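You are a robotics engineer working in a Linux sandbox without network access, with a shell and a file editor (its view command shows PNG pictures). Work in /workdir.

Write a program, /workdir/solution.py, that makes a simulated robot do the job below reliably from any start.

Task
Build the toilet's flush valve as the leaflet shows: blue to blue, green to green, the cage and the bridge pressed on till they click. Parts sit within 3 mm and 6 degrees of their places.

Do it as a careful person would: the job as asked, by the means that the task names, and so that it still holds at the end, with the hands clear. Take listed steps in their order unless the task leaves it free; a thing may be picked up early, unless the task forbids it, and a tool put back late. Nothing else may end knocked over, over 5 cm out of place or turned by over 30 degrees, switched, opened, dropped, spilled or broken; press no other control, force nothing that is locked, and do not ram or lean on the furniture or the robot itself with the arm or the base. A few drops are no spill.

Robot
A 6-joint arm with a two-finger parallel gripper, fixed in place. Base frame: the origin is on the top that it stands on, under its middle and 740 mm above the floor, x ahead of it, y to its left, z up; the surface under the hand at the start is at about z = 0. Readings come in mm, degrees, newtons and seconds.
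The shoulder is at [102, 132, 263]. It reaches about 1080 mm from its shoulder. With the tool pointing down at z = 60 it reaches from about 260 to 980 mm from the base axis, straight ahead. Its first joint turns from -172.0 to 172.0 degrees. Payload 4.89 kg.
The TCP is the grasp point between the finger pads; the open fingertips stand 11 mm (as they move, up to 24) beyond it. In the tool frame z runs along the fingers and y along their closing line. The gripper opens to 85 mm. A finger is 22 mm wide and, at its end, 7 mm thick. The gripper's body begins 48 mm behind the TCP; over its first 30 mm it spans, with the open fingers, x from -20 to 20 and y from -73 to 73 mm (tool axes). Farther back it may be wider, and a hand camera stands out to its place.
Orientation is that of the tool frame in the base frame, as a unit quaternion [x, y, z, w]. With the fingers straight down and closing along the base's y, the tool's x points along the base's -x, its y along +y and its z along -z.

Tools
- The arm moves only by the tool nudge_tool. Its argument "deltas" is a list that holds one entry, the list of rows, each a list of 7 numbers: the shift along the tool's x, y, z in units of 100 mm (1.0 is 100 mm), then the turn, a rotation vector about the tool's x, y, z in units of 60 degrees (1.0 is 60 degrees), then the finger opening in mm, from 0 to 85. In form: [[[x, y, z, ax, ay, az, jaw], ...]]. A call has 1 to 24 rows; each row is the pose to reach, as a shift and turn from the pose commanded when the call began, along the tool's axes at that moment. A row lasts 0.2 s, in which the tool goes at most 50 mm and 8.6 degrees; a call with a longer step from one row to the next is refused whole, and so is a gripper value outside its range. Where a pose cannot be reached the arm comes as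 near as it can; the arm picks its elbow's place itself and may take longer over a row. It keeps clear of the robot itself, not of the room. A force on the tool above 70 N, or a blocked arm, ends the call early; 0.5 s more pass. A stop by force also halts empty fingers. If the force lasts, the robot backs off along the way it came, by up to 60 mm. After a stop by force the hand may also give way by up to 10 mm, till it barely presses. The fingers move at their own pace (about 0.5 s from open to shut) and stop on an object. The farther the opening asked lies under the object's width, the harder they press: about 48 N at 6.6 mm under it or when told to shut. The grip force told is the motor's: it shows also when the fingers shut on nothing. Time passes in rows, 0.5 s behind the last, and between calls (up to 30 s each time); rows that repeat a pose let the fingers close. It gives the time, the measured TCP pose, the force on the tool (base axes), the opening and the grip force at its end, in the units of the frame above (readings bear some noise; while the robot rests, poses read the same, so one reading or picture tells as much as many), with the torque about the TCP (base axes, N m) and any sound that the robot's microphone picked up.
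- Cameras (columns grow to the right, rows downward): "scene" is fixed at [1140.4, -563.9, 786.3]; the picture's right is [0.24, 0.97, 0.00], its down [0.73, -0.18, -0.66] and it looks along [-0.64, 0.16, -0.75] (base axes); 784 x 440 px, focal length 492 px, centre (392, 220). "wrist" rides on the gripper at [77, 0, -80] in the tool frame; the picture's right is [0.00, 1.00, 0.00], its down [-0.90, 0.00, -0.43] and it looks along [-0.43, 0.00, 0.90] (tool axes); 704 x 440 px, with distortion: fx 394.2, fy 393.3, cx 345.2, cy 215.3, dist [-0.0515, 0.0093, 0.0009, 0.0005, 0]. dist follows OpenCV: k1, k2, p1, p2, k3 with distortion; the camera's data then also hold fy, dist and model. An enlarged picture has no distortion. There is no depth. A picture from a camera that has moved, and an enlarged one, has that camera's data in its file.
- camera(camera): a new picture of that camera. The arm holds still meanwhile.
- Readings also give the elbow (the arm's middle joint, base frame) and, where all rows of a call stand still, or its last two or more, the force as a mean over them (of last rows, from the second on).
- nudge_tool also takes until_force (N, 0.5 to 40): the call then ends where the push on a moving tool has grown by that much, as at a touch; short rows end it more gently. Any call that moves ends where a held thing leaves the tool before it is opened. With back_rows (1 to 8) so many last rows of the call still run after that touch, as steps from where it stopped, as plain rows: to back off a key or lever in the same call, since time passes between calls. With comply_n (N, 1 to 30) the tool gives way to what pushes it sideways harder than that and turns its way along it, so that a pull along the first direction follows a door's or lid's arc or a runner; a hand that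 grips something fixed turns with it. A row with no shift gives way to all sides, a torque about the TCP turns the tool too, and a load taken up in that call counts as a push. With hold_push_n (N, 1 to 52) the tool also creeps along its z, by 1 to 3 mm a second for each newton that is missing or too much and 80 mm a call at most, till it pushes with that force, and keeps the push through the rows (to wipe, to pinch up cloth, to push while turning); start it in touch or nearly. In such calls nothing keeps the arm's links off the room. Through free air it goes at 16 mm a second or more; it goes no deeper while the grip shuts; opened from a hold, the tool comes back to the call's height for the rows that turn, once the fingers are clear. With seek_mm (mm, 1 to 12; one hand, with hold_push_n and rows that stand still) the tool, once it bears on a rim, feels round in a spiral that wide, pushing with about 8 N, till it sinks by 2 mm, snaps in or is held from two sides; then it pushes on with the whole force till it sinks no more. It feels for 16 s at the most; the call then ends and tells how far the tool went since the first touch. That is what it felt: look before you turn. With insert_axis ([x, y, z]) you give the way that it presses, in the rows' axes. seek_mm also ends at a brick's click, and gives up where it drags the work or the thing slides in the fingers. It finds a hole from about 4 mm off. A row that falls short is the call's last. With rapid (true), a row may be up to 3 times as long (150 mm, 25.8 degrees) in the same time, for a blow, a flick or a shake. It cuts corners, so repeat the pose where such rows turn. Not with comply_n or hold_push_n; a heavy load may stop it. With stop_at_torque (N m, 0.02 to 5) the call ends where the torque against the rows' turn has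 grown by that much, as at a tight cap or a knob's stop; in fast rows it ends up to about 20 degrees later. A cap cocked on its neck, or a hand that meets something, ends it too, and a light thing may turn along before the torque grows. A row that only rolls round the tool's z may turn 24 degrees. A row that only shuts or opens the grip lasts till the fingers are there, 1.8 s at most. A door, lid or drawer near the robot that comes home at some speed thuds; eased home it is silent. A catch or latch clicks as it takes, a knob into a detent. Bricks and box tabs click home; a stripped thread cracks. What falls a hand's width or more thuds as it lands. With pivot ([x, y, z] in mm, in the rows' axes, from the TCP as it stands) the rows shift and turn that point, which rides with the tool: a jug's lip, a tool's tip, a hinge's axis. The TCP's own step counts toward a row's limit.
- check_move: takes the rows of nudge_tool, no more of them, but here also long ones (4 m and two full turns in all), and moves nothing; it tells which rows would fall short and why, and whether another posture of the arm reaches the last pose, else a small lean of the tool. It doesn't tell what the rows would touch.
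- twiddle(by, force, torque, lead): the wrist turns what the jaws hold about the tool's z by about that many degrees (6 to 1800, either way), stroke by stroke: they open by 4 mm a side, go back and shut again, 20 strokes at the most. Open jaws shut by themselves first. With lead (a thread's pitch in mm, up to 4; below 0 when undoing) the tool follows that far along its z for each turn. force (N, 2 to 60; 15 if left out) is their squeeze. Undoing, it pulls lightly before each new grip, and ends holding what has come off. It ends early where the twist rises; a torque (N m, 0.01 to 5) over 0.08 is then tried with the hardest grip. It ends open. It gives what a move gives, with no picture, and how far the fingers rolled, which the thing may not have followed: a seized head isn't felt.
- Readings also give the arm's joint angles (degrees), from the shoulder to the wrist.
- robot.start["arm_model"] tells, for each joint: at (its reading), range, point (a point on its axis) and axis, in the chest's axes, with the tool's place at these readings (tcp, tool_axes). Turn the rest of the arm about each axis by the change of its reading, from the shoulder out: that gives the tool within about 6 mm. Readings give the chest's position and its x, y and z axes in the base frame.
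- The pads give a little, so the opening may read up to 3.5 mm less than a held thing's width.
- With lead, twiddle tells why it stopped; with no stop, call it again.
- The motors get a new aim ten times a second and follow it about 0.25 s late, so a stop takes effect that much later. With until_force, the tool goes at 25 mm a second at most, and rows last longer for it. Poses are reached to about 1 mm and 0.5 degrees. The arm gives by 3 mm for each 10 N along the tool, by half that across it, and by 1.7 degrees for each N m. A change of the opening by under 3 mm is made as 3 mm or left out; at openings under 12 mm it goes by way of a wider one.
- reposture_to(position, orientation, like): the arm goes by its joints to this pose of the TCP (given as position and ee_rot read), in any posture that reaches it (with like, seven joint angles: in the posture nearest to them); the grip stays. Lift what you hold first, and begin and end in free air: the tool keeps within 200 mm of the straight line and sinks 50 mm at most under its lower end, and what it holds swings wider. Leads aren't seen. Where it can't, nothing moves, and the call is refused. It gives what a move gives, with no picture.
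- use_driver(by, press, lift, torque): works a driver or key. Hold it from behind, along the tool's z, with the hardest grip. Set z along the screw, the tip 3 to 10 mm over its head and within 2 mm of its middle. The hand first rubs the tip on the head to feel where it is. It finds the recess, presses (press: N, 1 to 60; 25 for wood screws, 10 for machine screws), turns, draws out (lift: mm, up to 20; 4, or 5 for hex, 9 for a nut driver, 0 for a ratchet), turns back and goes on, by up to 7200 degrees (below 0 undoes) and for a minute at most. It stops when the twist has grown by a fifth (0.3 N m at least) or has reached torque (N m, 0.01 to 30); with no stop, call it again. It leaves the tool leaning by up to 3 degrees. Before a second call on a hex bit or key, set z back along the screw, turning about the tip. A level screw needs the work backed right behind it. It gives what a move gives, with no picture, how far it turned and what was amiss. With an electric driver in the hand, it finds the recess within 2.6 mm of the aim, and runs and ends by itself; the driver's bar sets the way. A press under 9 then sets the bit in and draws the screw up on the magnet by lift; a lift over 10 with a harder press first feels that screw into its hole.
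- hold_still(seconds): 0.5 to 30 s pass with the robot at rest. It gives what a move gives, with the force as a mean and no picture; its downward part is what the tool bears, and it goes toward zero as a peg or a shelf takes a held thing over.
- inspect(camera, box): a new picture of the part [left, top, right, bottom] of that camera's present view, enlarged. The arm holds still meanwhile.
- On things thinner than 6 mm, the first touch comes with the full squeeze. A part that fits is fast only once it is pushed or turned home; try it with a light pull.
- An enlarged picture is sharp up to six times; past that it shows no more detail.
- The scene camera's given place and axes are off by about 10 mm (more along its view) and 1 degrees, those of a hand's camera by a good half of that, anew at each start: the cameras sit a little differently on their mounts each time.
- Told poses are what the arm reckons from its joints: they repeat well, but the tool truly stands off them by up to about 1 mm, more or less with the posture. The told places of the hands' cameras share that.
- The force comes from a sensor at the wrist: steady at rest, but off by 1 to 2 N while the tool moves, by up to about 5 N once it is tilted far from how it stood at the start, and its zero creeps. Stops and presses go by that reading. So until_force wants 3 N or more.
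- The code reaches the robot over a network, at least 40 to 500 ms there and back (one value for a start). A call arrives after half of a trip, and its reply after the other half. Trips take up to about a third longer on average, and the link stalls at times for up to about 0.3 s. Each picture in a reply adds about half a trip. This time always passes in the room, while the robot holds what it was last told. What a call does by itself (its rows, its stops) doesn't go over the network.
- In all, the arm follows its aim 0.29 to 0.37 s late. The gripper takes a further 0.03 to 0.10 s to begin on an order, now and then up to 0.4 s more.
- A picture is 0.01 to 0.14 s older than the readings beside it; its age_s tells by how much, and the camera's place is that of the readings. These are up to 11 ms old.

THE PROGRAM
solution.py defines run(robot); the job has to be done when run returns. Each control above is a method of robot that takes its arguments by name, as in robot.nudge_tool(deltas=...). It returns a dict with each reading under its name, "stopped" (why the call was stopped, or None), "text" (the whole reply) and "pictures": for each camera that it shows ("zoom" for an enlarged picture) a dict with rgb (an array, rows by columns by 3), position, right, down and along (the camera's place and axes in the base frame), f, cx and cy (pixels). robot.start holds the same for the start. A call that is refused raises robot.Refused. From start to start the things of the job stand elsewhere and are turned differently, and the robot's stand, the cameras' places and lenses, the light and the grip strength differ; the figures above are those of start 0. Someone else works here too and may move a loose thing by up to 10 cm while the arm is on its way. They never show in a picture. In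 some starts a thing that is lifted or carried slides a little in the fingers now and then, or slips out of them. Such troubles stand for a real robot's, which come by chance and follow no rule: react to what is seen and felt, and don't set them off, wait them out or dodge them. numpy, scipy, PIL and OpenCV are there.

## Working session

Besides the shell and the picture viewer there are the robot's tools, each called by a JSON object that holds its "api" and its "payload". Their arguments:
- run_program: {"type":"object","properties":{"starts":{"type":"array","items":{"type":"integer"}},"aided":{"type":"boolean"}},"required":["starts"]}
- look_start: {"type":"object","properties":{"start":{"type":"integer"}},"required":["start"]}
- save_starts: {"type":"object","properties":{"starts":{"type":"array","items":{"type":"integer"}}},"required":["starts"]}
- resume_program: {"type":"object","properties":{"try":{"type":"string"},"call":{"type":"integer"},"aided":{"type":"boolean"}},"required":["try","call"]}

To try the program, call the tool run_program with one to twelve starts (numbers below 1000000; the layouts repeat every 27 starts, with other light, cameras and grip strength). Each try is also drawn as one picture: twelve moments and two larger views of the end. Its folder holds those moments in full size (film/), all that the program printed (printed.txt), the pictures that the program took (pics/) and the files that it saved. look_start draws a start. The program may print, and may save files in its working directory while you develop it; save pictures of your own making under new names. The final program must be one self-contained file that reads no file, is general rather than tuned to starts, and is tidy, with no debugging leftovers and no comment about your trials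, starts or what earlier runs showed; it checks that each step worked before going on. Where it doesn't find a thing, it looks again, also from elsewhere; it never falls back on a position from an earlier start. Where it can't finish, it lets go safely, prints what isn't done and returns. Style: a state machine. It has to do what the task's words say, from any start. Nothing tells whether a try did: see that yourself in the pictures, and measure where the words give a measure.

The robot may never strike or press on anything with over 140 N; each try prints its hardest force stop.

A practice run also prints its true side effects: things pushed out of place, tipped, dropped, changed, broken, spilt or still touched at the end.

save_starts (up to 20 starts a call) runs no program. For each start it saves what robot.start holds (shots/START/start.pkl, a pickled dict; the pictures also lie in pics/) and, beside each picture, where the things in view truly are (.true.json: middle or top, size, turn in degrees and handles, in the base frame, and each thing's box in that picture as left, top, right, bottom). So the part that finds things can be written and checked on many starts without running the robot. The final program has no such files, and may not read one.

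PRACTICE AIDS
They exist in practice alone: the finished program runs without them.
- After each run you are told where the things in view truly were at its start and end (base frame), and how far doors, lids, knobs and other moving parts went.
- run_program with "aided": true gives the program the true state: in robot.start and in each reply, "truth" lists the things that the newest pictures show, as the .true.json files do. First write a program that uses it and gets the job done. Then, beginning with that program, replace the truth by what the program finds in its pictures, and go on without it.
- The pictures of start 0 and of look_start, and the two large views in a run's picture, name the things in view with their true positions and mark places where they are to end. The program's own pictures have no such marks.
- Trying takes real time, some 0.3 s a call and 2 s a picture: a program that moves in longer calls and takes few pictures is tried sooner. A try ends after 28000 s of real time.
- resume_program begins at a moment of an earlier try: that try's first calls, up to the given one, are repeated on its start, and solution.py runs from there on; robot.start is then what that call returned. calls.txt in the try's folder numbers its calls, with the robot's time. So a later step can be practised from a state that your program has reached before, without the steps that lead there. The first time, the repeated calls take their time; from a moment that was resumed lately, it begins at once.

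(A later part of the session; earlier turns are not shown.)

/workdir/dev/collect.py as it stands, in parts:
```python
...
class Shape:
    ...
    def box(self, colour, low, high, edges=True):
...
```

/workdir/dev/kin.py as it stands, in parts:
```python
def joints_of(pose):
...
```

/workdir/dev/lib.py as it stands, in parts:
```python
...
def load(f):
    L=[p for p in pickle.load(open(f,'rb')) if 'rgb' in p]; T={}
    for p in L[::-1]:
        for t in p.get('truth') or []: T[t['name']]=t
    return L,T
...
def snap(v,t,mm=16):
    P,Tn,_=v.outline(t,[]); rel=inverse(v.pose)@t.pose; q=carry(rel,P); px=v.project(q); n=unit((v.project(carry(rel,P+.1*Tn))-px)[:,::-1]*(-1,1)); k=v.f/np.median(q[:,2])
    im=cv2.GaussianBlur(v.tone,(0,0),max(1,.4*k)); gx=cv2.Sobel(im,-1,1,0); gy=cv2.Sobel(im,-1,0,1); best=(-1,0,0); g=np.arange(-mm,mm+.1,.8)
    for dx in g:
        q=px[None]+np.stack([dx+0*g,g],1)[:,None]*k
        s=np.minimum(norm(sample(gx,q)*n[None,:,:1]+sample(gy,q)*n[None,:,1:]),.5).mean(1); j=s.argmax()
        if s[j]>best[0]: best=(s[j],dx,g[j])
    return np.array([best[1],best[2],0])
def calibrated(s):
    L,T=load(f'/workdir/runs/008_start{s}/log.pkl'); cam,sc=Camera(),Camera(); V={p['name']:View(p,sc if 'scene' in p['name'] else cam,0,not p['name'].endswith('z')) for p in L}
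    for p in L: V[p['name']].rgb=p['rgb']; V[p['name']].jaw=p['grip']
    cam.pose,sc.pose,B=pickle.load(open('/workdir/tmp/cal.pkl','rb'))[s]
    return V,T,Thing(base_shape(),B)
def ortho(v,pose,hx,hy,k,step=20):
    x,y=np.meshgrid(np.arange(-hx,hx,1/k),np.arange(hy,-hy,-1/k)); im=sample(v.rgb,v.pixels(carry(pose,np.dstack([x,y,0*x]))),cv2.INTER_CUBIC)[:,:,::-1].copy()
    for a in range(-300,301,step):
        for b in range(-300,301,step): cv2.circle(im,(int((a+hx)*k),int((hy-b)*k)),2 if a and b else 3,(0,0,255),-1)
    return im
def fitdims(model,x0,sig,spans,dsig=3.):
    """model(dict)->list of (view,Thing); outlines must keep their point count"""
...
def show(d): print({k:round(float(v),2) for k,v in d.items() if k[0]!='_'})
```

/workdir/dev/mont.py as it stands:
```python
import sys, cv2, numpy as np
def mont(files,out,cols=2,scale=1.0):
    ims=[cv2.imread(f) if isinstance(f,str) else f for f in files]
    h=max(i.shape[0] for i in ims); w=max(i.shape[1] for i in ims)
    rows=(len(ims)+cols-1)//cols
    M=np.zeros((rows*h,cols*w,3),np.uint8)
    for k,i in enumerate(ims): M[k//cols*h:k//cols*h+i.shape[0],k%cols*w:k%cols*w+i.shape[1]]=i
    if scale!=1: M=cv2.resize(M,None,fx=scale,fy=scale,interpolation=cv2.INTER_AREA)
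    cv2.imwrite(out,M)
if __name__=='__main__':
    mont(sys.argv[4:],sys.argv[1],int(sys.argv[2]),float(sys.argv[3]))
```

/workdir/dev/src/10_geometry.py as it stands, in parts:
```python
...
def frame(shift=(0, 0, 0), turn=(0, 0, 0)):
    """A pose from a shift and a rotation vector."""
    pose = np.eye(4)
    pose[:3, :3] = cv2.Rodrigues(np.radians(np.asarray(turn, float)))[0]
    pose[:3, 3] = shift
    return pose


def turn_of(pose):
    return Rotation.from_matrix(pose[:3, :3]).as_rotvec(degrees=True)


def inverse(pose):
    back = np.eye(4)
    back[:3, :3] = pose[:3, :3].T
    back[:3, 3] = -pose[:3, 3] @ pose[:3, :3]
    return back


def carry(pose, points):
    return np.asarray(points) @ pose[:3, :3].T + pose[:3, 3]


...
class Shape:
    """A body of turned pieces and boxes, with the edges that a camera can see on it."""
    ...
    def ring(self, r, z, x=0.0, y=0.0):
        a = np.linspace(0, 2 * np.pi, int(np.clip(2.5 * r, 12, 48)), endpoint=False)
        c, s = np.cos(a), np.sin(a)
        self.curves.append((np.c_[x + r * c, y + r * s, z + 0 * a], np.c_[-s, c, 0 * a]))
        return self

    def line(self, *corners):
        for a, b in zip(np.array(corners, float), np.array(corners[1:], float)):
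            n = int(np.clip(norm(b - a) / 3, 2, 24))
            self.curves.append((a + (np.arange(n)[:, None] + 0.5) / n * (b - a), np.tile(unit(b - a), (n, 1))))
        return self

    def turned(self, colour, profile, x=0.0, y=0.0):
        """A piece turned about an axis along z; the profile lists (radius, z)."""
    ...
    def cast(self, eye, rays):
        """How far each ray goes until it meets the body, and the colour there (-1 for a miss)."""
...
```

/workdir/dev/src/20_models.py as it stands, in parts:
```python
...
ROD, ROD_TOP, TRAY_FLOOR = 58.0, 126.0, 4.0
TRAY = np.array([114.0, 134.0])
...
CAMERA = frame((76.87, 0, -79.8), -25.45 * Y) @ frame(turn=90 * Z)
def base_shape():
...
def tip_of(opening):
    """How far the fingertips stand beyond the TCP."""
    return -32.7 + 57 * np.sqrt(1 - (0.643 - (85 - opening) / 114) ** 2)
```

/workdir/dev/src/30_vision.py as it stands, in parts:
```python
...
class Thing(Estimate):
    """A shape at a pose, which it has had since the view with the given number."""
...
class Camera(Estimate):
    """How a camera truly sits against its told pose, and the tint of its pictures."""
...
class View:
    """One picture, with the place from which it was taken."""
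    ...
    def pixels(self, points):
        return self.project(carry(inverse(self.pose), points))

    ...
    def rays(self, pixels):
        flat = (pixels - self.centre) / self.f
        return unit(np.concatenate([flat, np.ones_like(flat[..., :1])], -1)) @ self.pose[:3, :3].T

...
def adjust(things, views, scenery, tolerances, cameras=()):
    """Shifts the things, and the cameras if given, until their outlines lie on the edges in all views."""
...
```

View /workdir/tmp/a.png

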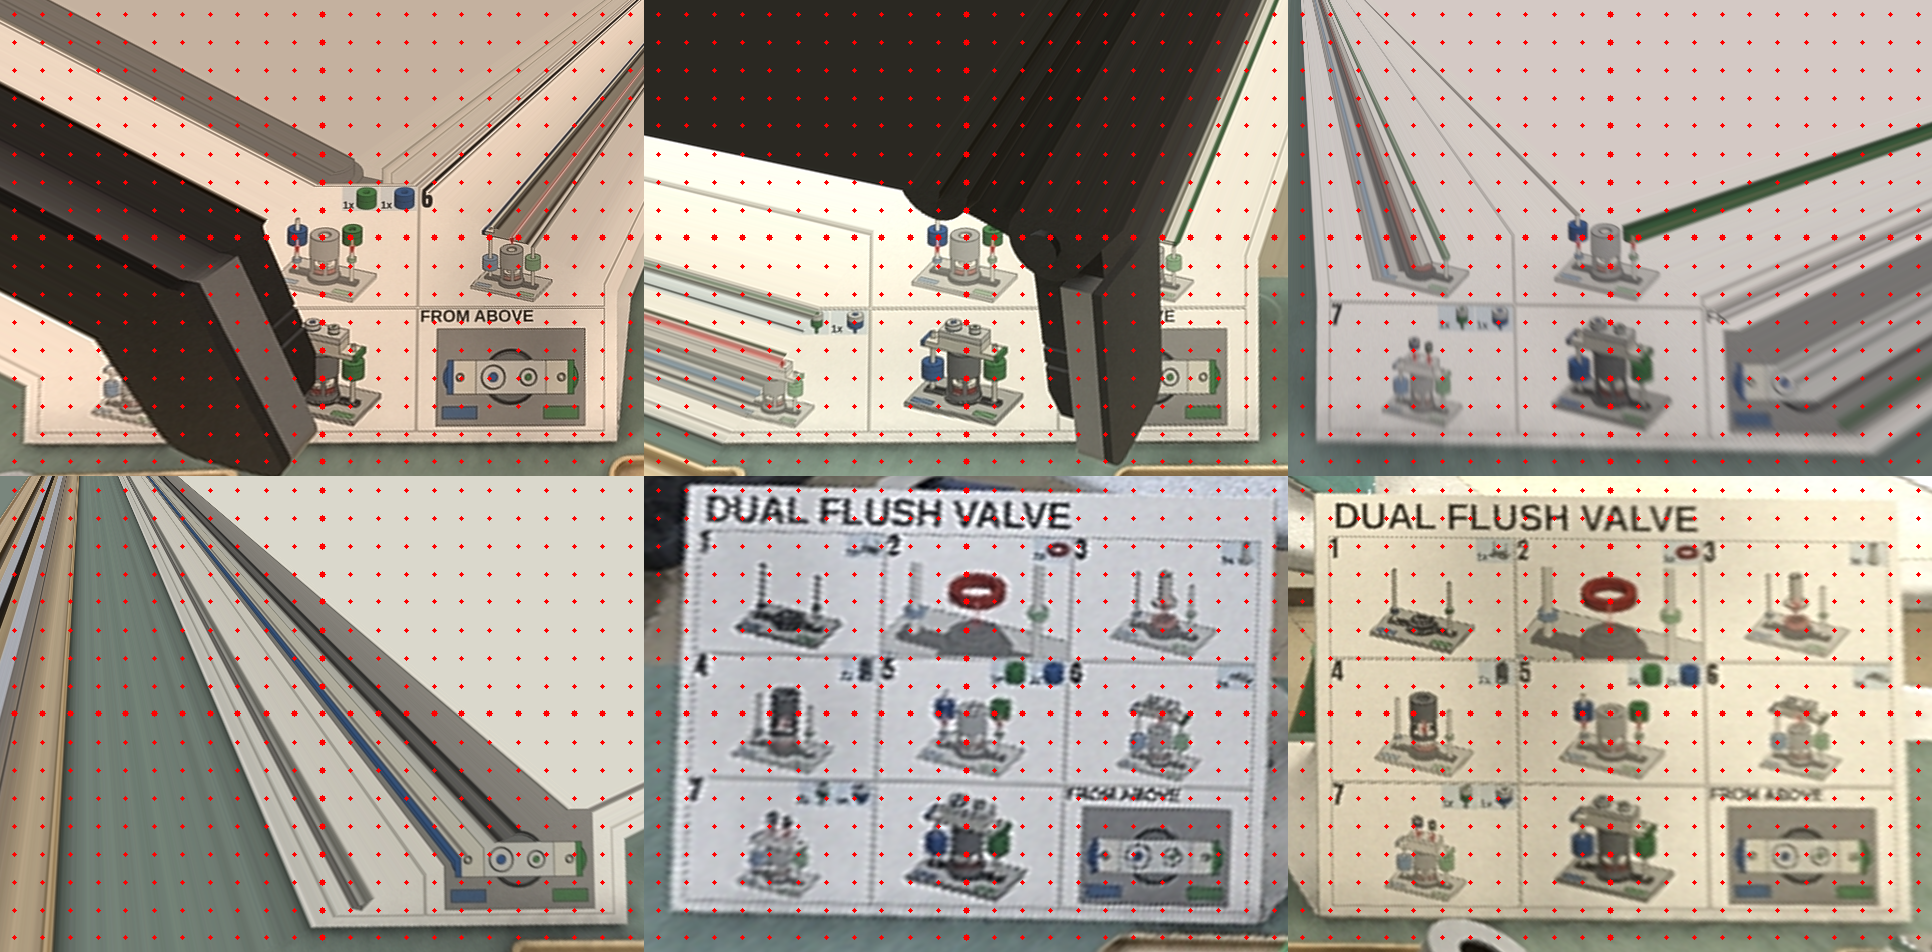

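```bash
cd /workdir && cat > tmp/v1.py <<'E'
exec(open('/workdir/dev/lib.py').read())
def tray(d,body):
    s=Shape(30)
    for a in (-1,1):
        s.box(TAN,(a*d['ix'],-d['iy'],0),(a*d['ox'],d['iy'],d['h']),edged=False).box(TAN,(-d['ix'],a*d['iy'],0),(d['ix'],a*d['oy'],d['h']),edged=False)
        for r,z in ((d['ox'],d['h']),(d['ix'],d['h']),(d['ox'],0)): s.line((a*r,-120,z),(a*r,120,z))
        for r,z in ((d['oy'],d['h']),(d['iy'],d['h']),(d['oy'],0)): s.line((-100,a*r,z),(100,a*r,z))
    if body: return s.turned(TAN,[(d['ro'],4),(d['ro'],d['rh']),(d['ri'],d['rh']),(d['ri'],4)],d['rx'],d['ry']).turned(TAN,[(d['pr'],4),(d['pr'],d['ph']),(0,d['ph'])],d['px'],d['py'])
    for a in (-1,1): s.box(TAN,(a*d['l0'],d['ly0'],4),(a*d['l1'],d['ly1'],d['lh']))
    return s.box(TAN,(d['bx0'],d['by0'],4),(d['bx1'],d['by1'],d['bh'])).ring(d['hr'],d['bh'],d['h0'],d['hy']).ring(d['hr'],d['bh'],d['h1'],d['hy'])
d=dict(ix=110.1,iy=130.1,ox=114.1,oy=134.1,h=13.1,ro=24.1,rh=18.1,ri=10.5,rx=-45,ry=68,pr=14.1,ph=10.1,px=45,py=-48,l0=35.1,l1=44.3,ly0=54.2,ly1=114.4,lh=13.3,bx0=-3.1,bx1=83.2,by0=-21.1,by1=13.2,bh=21.1,hr=3.3,h0=17,h1=63,hy=-4); sig={}
items=[]
for s in (0,6,13,16):
    V,T,B=calibrated(s)
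    for n in ('valve body tray','valve top tray'):
        t=T[n]; P=frame([*t['centre'][:2],0],[0,0,t['yaw']]); th=Thing(tray(d,'body' in n),P,(2,2,0,0,0,1)); W=[V[k] for k in('far','base','near','farz','nearz')]
        adjust([th],W,[],(2,2,1,1)); items+=[(v,th.pose,'body' in n) for v in W]
def model(d):
    S={b:tray(d,b) for b in (0,1)}; return [(v,Thing(S[b],P)) for v,P,b in items]
d=fitdims(model,d,sig,(2,1.5,1,1,.7,.5)); show(d)
E
python3 tmp/v1.py; cat >> dev/src/20_models.py <<'E'
def hand_shape(opening):
    """The gripper and its camera, in the tool's frame."""
    tip, pad = tip_of(opening), opening / 2
    shape = Shape(12).turned(ANY, [(0, -78), (44, -78), (44, -200), (0, -200)])
    shape.box(ANY, (-21, -38, -90), (21, 38, -58)).box(ANY, (-64, -19, -104), (-30, 19, -62))
    shape.box(ANY, (30, -16, -118), (106, 16, -84)).box(ANY, (62, -16, -90), (96, 16, -70))
    for side in (-1, 1):
        shape.box(ANY, (-11, side * pad, tip - 38), (11, side * (pad + 7.5), tip))
        shape.box(ANY, (-13.5, side * (pad + 5), tip - 50), (13.5, side * (pad + 15), tip - 18))
        shape.box(ANY, (-14, side * (pad + 5), tip - 58), (14, side * (pad + 22), tip - 37))
        shape.box(ANY, (-14, side * (pad + 5), -92), (14, side * max(pad + 31, 61), tip - 44))
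        lean = np.degrees(np.arcsin((pad - 5.5) / 57.5))
        shape.box(ANY, (-19.5, -5, 0), (19.5, 5, 62), frame((0, side * 13.2, -77.5), -side * lean * X))
    return shape


E
cat > tmp/v2.py <<'E'
exec(open('/workdir/dev/lib.py').read())
L,T=load('runs/006_start8/log.pkl'); print([(p['name'],p['rgb'].shape,p.get('grip')) for p in L]); print(L[0].keys()); print(CAMERA)
E
python3 tmp/v2.py
```

```text
{'ix': 110.45, 'iy': 130.32, 'ox': 113.63, 'oy': 133.55, 'h': 14.03, 'ro': 23.98, 'rh': 18.47, 'ri': 10.87, 'rx': -45.37, 'ry': 69.28, 'pr': 13.42, 'ph': 8.73, 'px': 45.2, 'py': -50.29, 'l0': 35.28, 'l1': 44.58, 'ly0': 55.4, 'ly1': 114.59, 'lh': 12.68, 'bx0': -4.15, 'bx1': 80.05, 'by0': -21.32, 'by1': 12.33, 'bh': 21.01, 'hr': 2.97, 'h0': 15.42, 'h1': 60.32, 'hy': -4.59}
[('side', (440, 784, 3), 85.1), ('w85', (440, 704, 3), 85.1), ('w57', (440, 704, 3), 57.1), ('w36', (440, 704, 3), 36.4), ('w20', (440, 704, 3), 20.4), ('w0', (440, 704, 3), 0.0), ('side0', (440, 784, 3), 0.0), ('front85', (440, 784, 3), 84.8), ('front36', (440, 784, 3), 36.7)]
dict_keys(['position', 'right', 'down', 'along', 'f', 'cx', 'cy', 'age_s', 'rgb', 'tcp', 'name', 'truth', 'joints', 'grip'])
[[  0.    -0.9   -0.43  76.87]
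 [  1.     0.     0.     0.  ]
 [  0.    -0.43   0.9  -79.8 ]
 [  0.     0.     0.     1.  ]]
```

```bash
cd /workdir && cat >> dev/src/20_models.py <<'E'
def tray_shape():
    shape = Shape()
    for turn, (a, b) in itertools.product((0, 180), (TRAY, TRAY[::-1])):
        pose = frame(turn=(turn + 90 * (a > b)) * Z)
        shape.box(TAN, (a - 3.6, -b, TRAY_FLOOR), (a - 0.4, b, 14), pose, edged=False)
        for x, z in ((a - 3.6, 14), (a - 0.4, 14), (a - 0.4, 0)):
            shape.line(*carry(pose, [(x, 12 - b, z), (x, b - 12, z)]))
    return shape.box(TAN, (*-TRAY, 0), (*TRAY, TRAY_FLOOR), edged=False)


def body_tray_shape():
    shape = tray_shape().turned(TAN, [(24, 4), (24, 18), (10.8, 18), (10.8, 4)], -45, 69.5)
    return shape.turned(TAN, [(13.5, 4), (13.5, 9), (0, 9)], 45, -50)


def top_tray_shape():
    shape = tray_shape().box(TAN, (-4.4, -21.5, 4), (80.2, 12.3, 21)).ring(3, 21, 15.4, -4.6).ring(3, 21, 60.4, -4.6)
    return shape.box(TAN, (35.2, 55.3, 4), (44.7, 114.7, 13)).box(TAN, (-35.2, 55.3, 4), (-44.7, 114.7, 13))


def leaflet_shape():
    board = frame((0, -96.5, 3), 62 * X)
    shape = Shape(10).box(GREY, (-210, 0, -3), (210, 297, 0), board).box(GREY, (-210, -92, 0), (210, 96.5, 3))
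    shape.box(RED, (-19, 225, 0), (19, 247, 0.1), board, edged=False)
    return shape.line(*carry(board, [(81, 13, 0), (188, 13, 0), (188, 82, 0), (81, 82, 0), (81, 13, 0)]))


E
cat > tmp/v2.py <<'E'
exec(open('/workdir/dev/lib.py').read())
L,T=load('runs/006_start8/log.pkl'); ims=[]
def shade(v,things,rgb):
    x,y=np.meshgrid(np.arange(v.size[0]),np.arange(v.size[1])); d,c=v.cast(things,v.rays(np.dstack([x,y]).reshape(-1,2).astype(float)))
    d=np.minimum(d,3000).reshape(x.shape).astype(np.float32); e=cv2.morphologyEx(d,cv2.MORPH_GRADIENT,np.ones((2,2)))>8
    im=(255*(rgb[:,:,::-1]/255.)**.55).astype(np.uint8); return im,e
cal=pickle.load(open('tmp/cal.pkl','rb'))[8]
for p in L:
    if p['name'] in('side','side0','front85','front36'):
        v=View(p,Camera(),0); H=Thing(hand_shape(p['grip']),p['tcp']); c=v.pixels(carry(p['tcp'],[0,0,-60])); 
        q=dict(p); k=4; x0,y0=int(c[0])-60,int(c[1])-60; x0=max(x0,0); y0=max(y0,0); q.update(rgb=cv2.resize(p['rgb'][y0:y0+120,x0:x0+120],None,fx=k,fy=k,interpolation=cv2.INTER_CUBIC),f=p['f']*k,cx=(p['cx']-x0)*k,cy=(p['cy']-y0)*k)
        v=View(q,Camera(),0); v.camera.pose=frame(-snap(v,H,30)); im,e=shade(v,[H],q['rgb']); im[e]=(0,0,255); ims.append(im)
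mont(ims,'tmp/a.png',4); ims=[]
V,T,B=calibrated(8); v=V['base']; im,e=shade(v,[Thing(hand_shape(85),v.told@inverse(CAMERA))],v.rgb); im[e]=(0,0,255); ims.append(im)
V,T,B=calibrated(6); v=V['base']; im,e=shade(v,[Thing(hand_shape(85),v.told@inverse(CAMERA))],v.rgb); im[e]=(0,0,255); ims.append(im)
L,T=load('runs/009_start7/log.pkl'); p=L[5]; cam=Camera(); v=View(p,cam,0); B=Thing(base_shape(),frame([280,-524.4,0],[0,0,4]),(.1,.1,0,0,0,.1)); cam.pose=frame(-snap(v,B)); adjust([B],[View(L[i],cam,0) for i in (1,3,5,7,15)],[],(4,3,2,2,1,1,1,.5),[cam]); print(cam.pose[:3,3],turn_of(cam.pose))
im,e=shade(v,[Thing(hand_shape(p['grip']),v.told@inverse(CAMERA))],p['rgb']); im[e]=(0,0,255); ims.append(im)
mont(ims,'tmp/b.png',3,.91); mont(['tmp/a.png','tmp/b.png'],'tmp/a.png',1)
E
python3 tmp/v2.py
```

```text
Traceback (most recent call last):
  File "/workdir/tmp/v2.py", line 10, in <module>
    v=View(p,Camera(),0); H=Thing(hand_shape(p['grip']),p['tcp']); c=v.pixels(carry(p['tcp'],[0,0,-60]));
                                                                              ~~~~~^^^^^^^^^^^^^^^^^^^^
  File "/workdir/dev/src/10_geometry.py", line 43, in carry
    return np.asarray(points) @ pose[:3, :3].T + pose[:3, 3]
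                                ~~~~^^^^^^^^
TypeError: tuple indices must be integers or slices, not tuple
```

View /workdir/tmp/a.png

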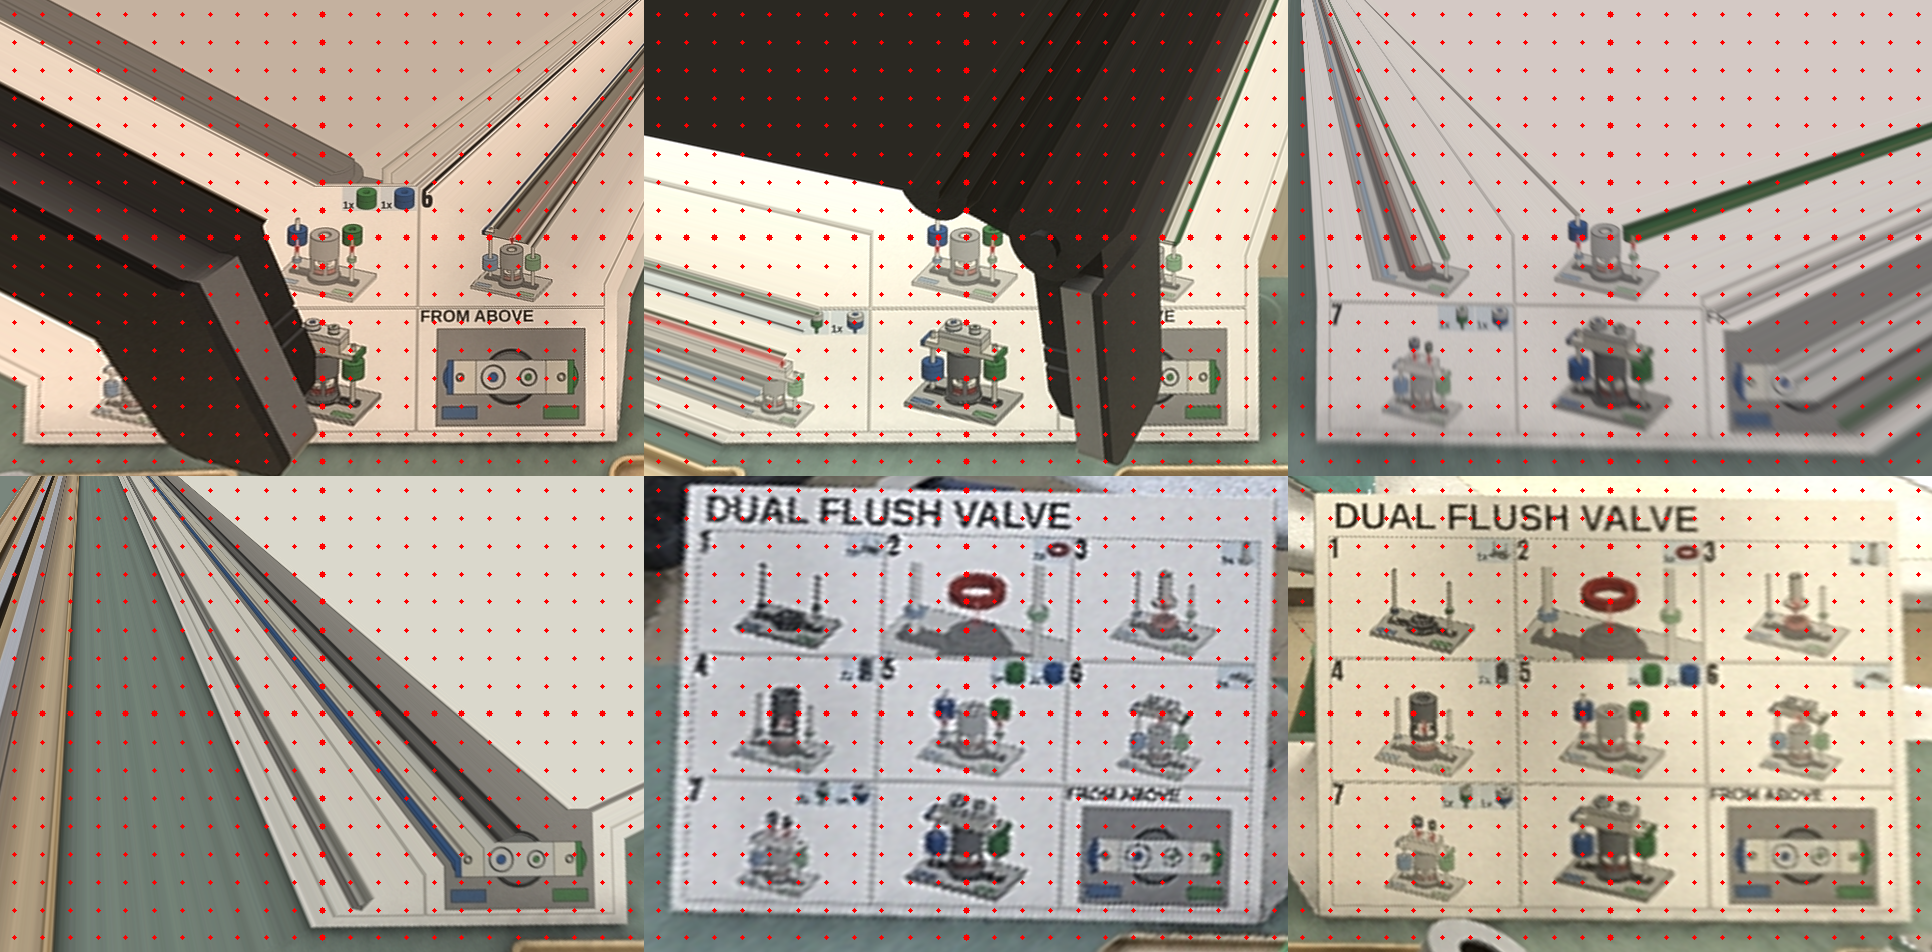

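```bash
cd /workdir && grep -n "tcp" dev/x0.py | head -3; python3 - <<'E'
s=open('/workdir/tmp/v2.py').read()
s=s.replace("for p in L:\n    if p['name'] in('side'","for p in L:\n    a,b=p['tcp']; a,b=(a,b) if np.shape(a)==(3,) else (b,a); P=frame(a); P[:3,:3]=b.as_matrix() if hasattr(b,'as_matrix') else (b if np.shape(b)==(3,3) else Rotation.from_quat(b).as_matrix()); p['tcp']=P\n    if p['name'] in('side'")
open('/workdir/tmp/v2.py','w').write(s)
E
python3 tmp/v2.py && echo ok
```

```text
35:        P['tcp']=s.meas(); P['name']=name; P['truth']=r.get('truth'); P['joints']=s.last['joint angles']; P['grip']=s.last['grip_width']
[ 0.11  2.32 -3.09] [-0.01  0.75 -0.12]
ok
```

View /workdir/tmp/a.png

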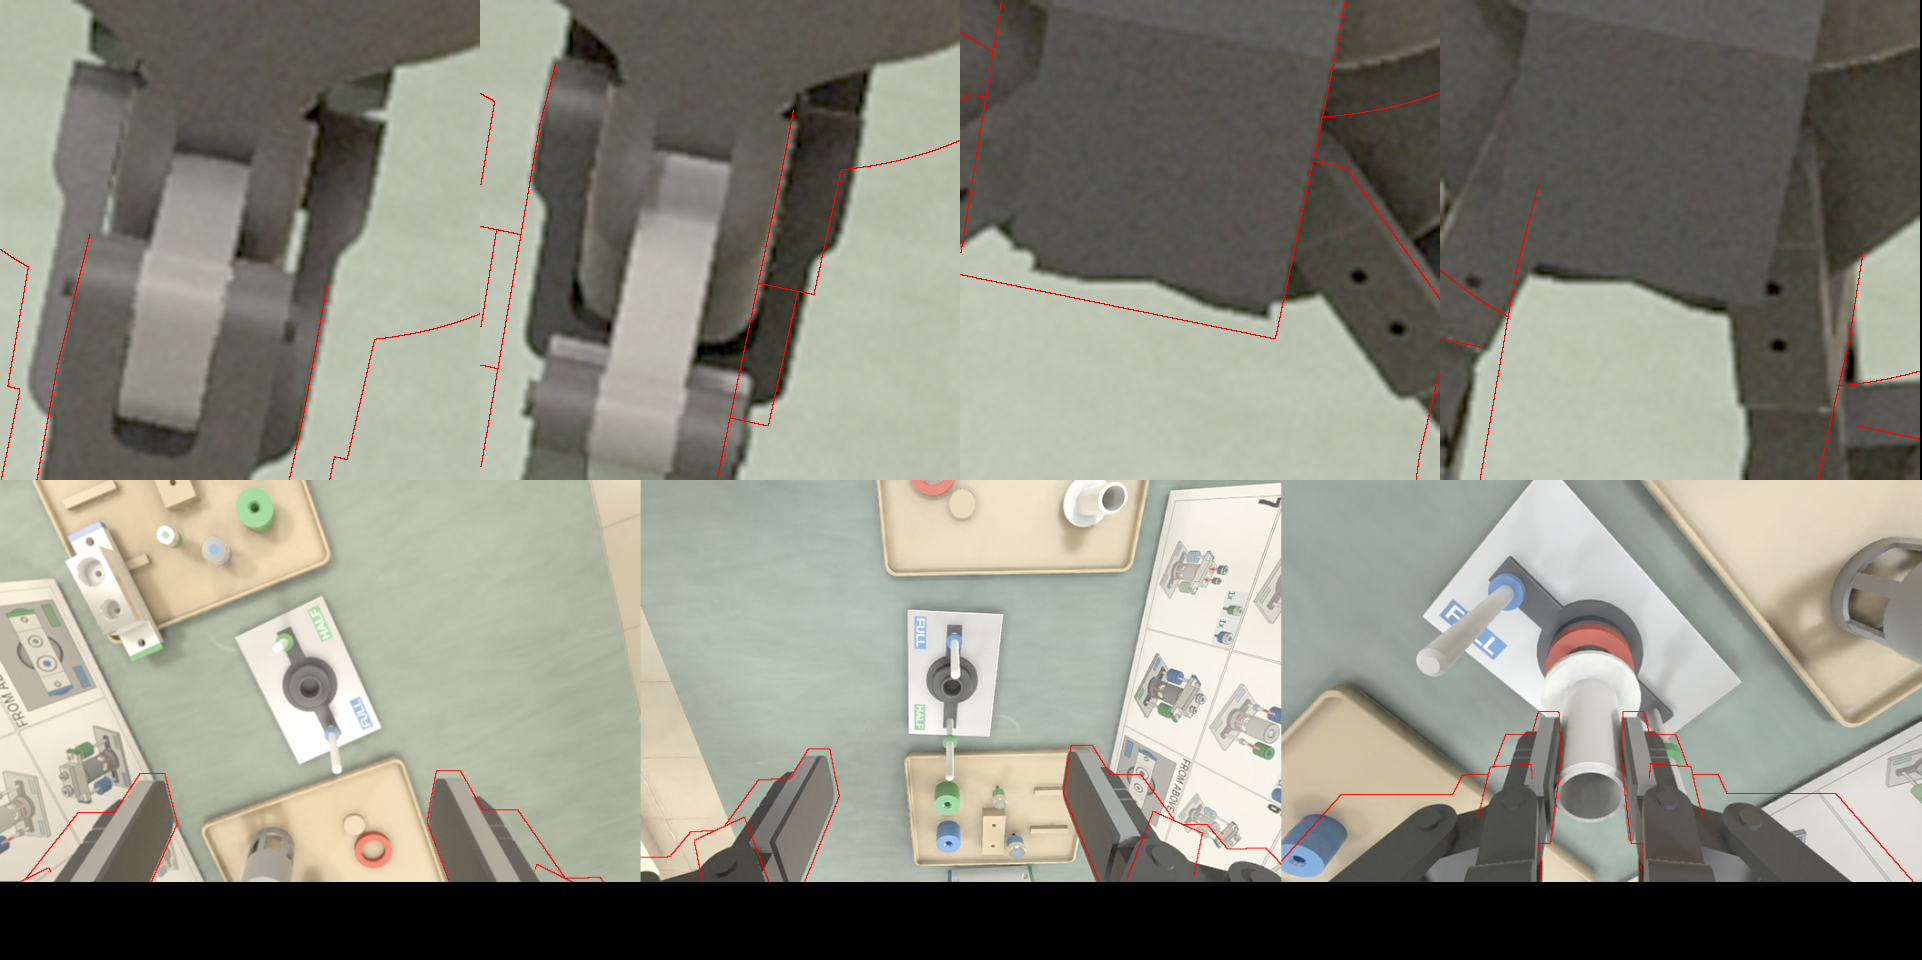

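```bash
cd /workdir && python3 - <<'E'
s=open('/workdir/tmp/v2.py').read()
a=s.index("        q=dict(p)"); b=s.index("mont(ims,'tmp/a.png',4)")
s=s[:a]+"""        v.camera.pose=cal[1] if 0 else np.eye(4); x,y=np.meshgrid(np.arange(v.size[0]),np.arange(v.size[1])); d,_=v.cast([H],v.rays(np.dstack([x,y]).reshape(-1,2).astype(float))); m=np.isfinite(d).reshape(x.shape).astype(np.float32)
        dark=(p['rgb'].max(2)<125).astype(np.float32)*2-1; m[:200]=0; r=cv2.matchTemplate(cv2.copyMakeBorder(dark,70,70,70,70,cv2.BORDER_REPLICATE),m,cv2.TM_CCORR); j=np.array(np.unravel_index(r.argmax(),r.shape))-70; print(j)
        v.centre=v.centre+j[::-1]; im,e=shade(v,[H],p['rgb']); im[e]=(0,0,255); ims.append(im)
mont(ims,'tmp/a.png',2,1.15)
"""
open('/workdir/tmp/v2.py','w').write(s)
E
python3 tmp/v2.py && echo ok
```

```text
[-70   1]
[-70   1]
[-61  -1]
[-52  -1]
ok
```

View /workdir/tmp/a.png

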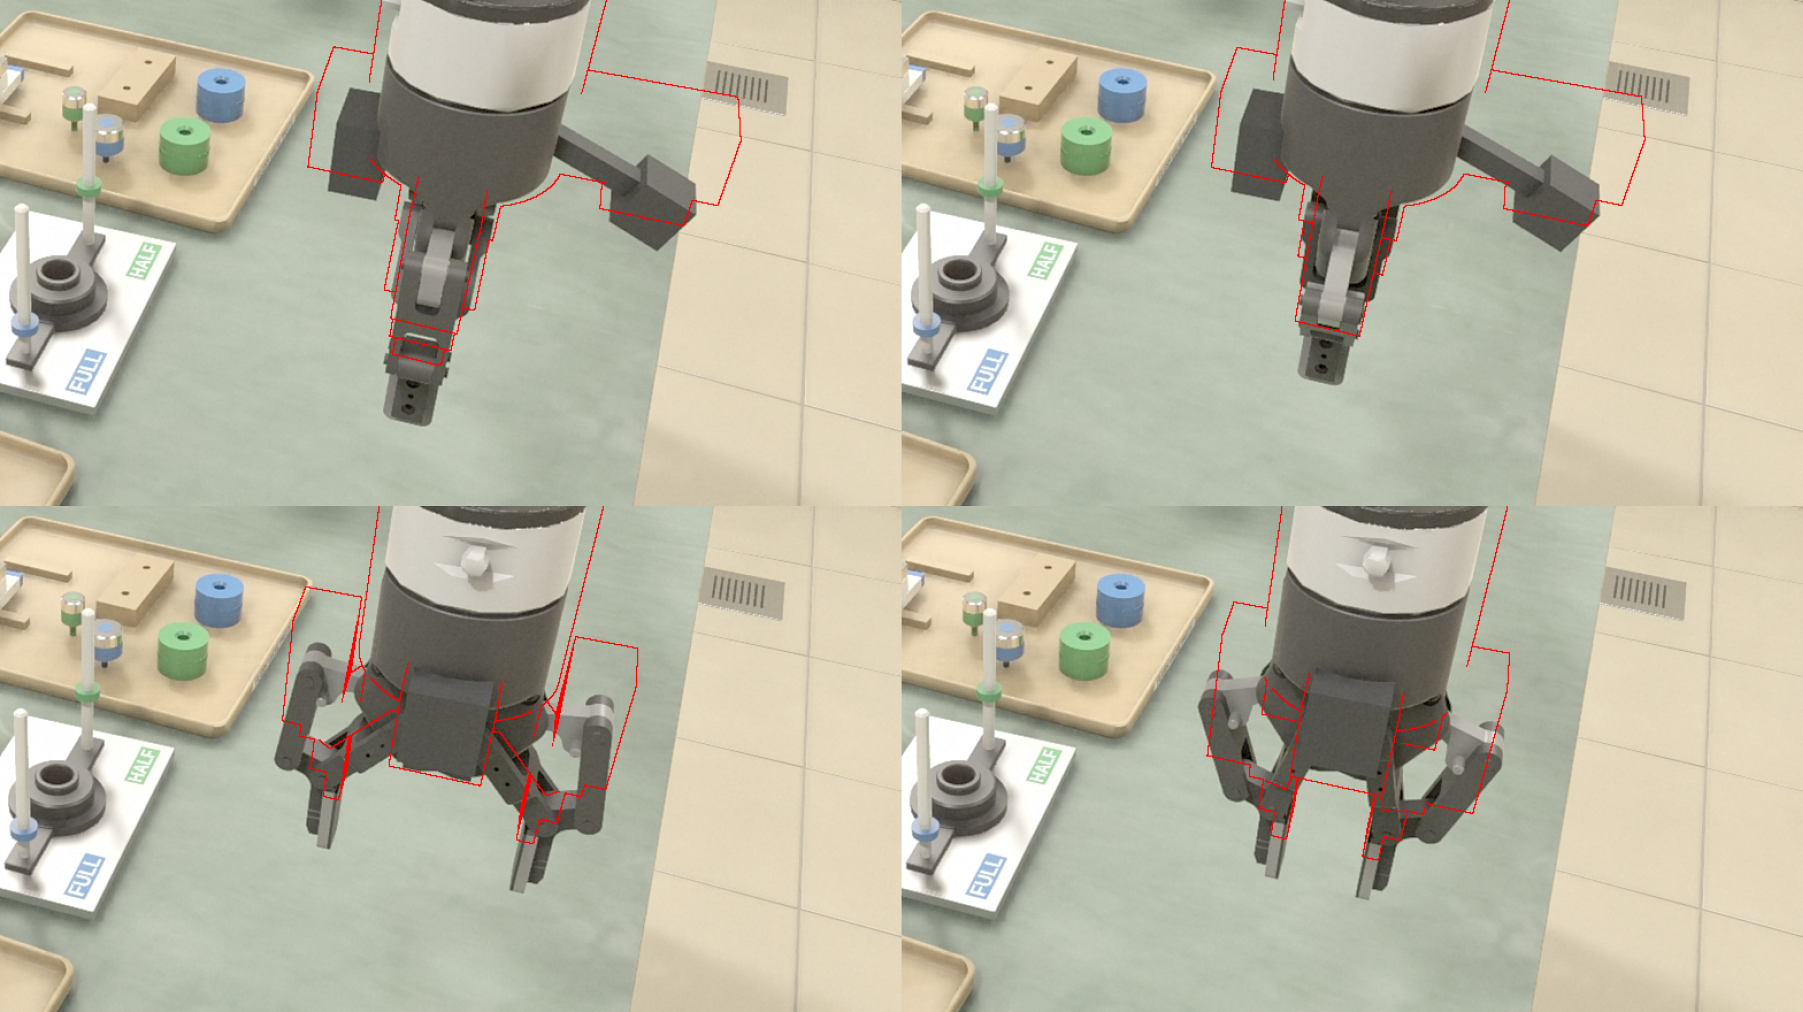

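```bash
cd /workdir && sed -i 's/; print(j)$/; j=np.array([-19,-4])/; s/in(.side.,.side0.,.front85.,.front36.)/in("side0","front36")/; s/2,1.15)/2,1)/; s/ims.append(im)$/ims.append(im[:,200:700])/' tmp/v2.py && python3 tmp/v2.py
```

```text
(no output)
```

View /workdir/tmp/a.png

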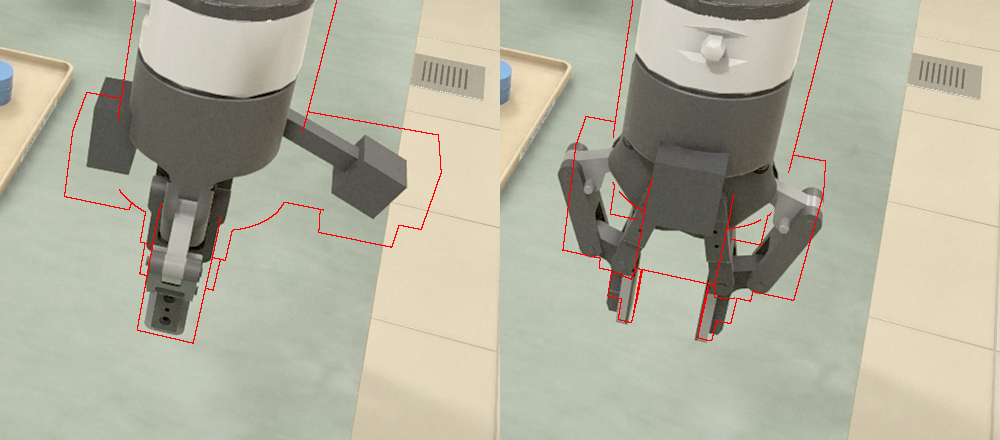

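```bash
cd /workdir && python3 - <<'E'
s=open('/workdir/dev/src/20_models.py').read()
s=s.replace("[(0, -78), (44, -78), (44, -200), (0, -200)]","[(0, -82), (41, -82), (41, -200), (0, -200)]")
s=s.replace("(-21, -38, -90), (21, 38, -58)).box(ANY, (-64, -19, -104), (-30, 19, -62))","(-21, -40, -90), (21, 40, -58)).box(ANY, (-56, -18, -116), (-30, 18, -70))")
s=s.replace("(30, -16, -118), (106, 16, -84)).box(ANY, (62, -16, -90), (96, 16, -70))","(30, -7, -120), (70, 7, -90)).box(ANY, (59, -15, -112), (99, 15, -75))")
open('/workdir/dev/src/20_models.py','w').write(s)
E
cat > tmp/v1.py <<'E'
exec(open('/workdir/dev/lib.py').read())
ims=[]
for s,vn in ((0,'scene0'),(16,'scene0'),(8,'scene0'),(13,'scene0')):
    V,T,B=calibrated(s); ims.append(ortho(V[vn],frame([0,0,100]),240,240,1,50))
mont(ims,'tmp/a.png',4)
E
python3 tmp/v1.py
cat > dev/x3.py <<'E'
import pickle
def tcp(r):
    T=np.eye(4); T[:3,:3]=Rotation.from_quat(r['ee_rot']).as_matrix(); T[:3,3]=r['position']; return T
def rv(T): return np.degrees(cv2.Rodrigues(T[:3,:3])[0].ravel())
def run(robot):
    log=[]; k=int(abs(robot.start['position'][0]*10+robot.start['position'][1]))
    for pan in (-120,-105,-90,-75,-60,-45,-30,-15,0,15):
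        a=np.radians(pan); out=np.array([np.cos(a),np.sin(a),0]); side=np.array([-np.sin(a),np.cos(a),0])
        def P(r,z): return frame(np.array([60,0,z])+r*out+134*side,[0,0,pan])@frame(turn=[0,180,0])
        T=P(560,330); q=joints_of(T)
        try: last=robot.reposture_to(position=list(map(float,T[:3,3])),orientation=list(map(float,Rotation.from_matrix(T[:3,:3]).as_quat())),like=list(map(float,np.insert(q,2,0))))
        except robot.Refused as e: print(pan,'refused',str(e)[:100]); continue
        T0=tcp(last); res=[]
        for z in (30,130,230,330,430):
            rs=list(range(540,120,-20)); D=[inverse(T0)@P(r,z) for r in rs]
            r=robot.check_move(deltas=[[[*map(float,d[:3,3]/100),*map(float,rv(d)/60),85.] for d in D]]); log.append((pan,z,rs,r['text']))
        if pan==-90: print(log[-1][3][:700]); print(log[-5][3][:700])
    pickle.dump(log,open('log.pkl','wb'))
E
cat dev/geo.py dev/kin.py dev/x3.py > solution.py
```

```text
(no output)
```

View /workdir/tmp/a.png

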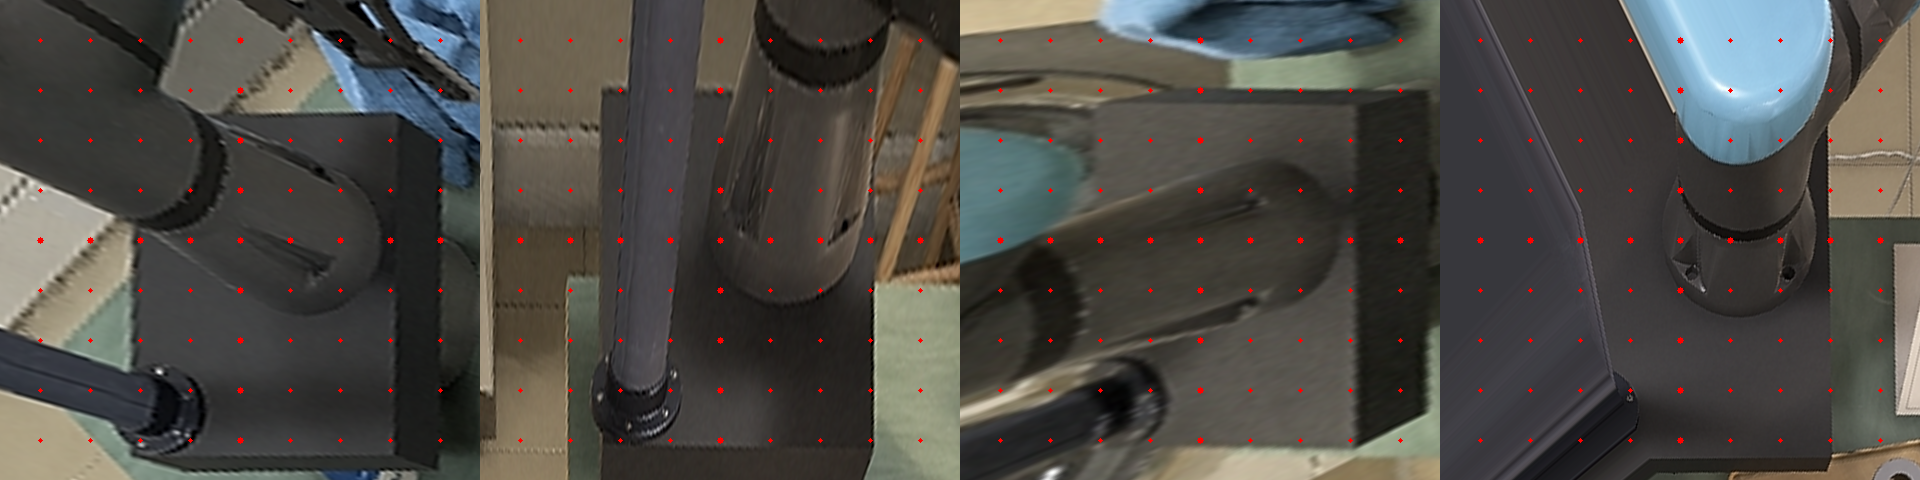

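{"api": "run_program", "payload": {"starts": [6], "aided": true}}

```text
start 6: the program ran to its end; ended at 28 s after 55 calls; force stops 0; side effects: none; picture: runs/011_start6/film.png
truly, at the start (base frame, mm): flush valve base middle [261.0, -555.0, 63.0], turned -94.0 degrees; valve seal middle [246.0, -328.0, 9.0], turned 137.0 degrees; overflow tube middle [398.0, -360.0, 42.0], turned 39.0 degrees; blue float middle [250.0, -825.0, 18.0], turned -90.0 degrees; green float middle [250.0, -745.0, 18.0], turned -90.0 degrees; large flush button middle [355.0, -839.0, 22.0], turned -18.0 degrees; small flush button middle [325.0, -738.0, 22.0], turned -150.0 degrees; valve cage middle [252.0, -247.0, 33.0], turned 24.0 degrees; button bridge middle [320.0, -943.0, 19.0], turned 3.0 degrees; valve body tray middle [325.0, -315.0, 9.0], turned -90.0 degrees; flush valve leaflet middle [584.0, -561.0, 133.0], turned -90.0 degrees; thread tape reel middle [462.0, 7.0, 23.0], turned -90.0 degrees; thread tape reel middle [460.0, 10.0, 8.0], turned -90.0 degrees
truly, at the end (base frame, mm): flush valve base middle [261.0, -555.0, 63.0], turned -94.0 degrees; valve seal middle [246.0, -328.0, 9.0], turned 137.0 degrees; overflow tube middle [398.0, -360.0, 42.0], turned 39.0 degrees; blue float middle [250.0, -825.0, 18.0], turned -90.0 degrees; green float middle [250.0, -745.0, 18.0], turned -90.0 degrees; large flush button middle [355.0, -839.0, 22.0], turned -18.0 degrees; small flush button middle [325.0, -738.0, 22.0], turned -150.0 degrees; valve cage middle [252.0, -247.0, 33.0], turned 24.0 degrees; button bridge middle [320.0, -943.0, 19.0], turned 3.0 degrees; thread tape reel middle [462.0, 7.0, 23.0], turned -90.0 degrees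; thread tape reel middle [460.0, 10.0, 8.0], turned -90.0 degrees
-120 refused it found no way there; nothing moved
every row is in reach
would fall short: row 16, 17, 18, 19, 20, 21 (row 16: the arm would meet the robot's body; short by 9.0 mm and 0.0 degrees; no clear posture reaches the last pose from here)
```

```bash
cd /workdir && python3 - <<'E'
import pickle,re
L=pickle.load(open('runs/011_start6/log.pkl','rb')); D={}
for pan,z,rs,t in L:
    m=re.search(r'short: row ([\d, ]+)\((.*?);',t); bad=[int(x) for x in re.findall(r'\d+',m.group(1))] if m else []
    D.setdefault(pan,[]).append(f"z{z}:"+''.join('#' if i+1 in bad else '.' for i in range(len(rs))))
    if m and 'body' not in m.group(2): print(pan,z,m.group(2))
print('r=540..140')
for p in D: print(f'{p:5}',' '.join(D[p]))
E
python3 dev/mont.py tmp/a.png 2 1 $(ls runs/011_start6/film/* | sed -n '3p;7p')
```

```text
r=540..140
 -105 z30:...............###### z130:.................#### z230:....................# z330:..................... z430:.....................
  -90 z30:...............###### z130:.................#### z230:....................# z330:..................... z430:.....................
  -75 z30:...............###### z130:.................#### z230:....................# z330:..................... z430:.....................
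  -60 z30:...............###### z130:.................#### z230:....................# z330:..................... z430:.....................
  -45 z30:...............###### z130:.................#### z230:....................# z330:..................... z430:.....................
  -30 z30:...............###### z130:.................#### z230:....................# z330:..................... z430:.....................
  -15 z30:...............###### z130:.................#### z230:....................# z330:..................... z430:.....................
    0 z30:...............###### z130:.................#### z230:....................# z330:..................... z430:.....................
   15 z30:...............###### z130:.................#### z230:....................# z330:..................... z430:.....................
```

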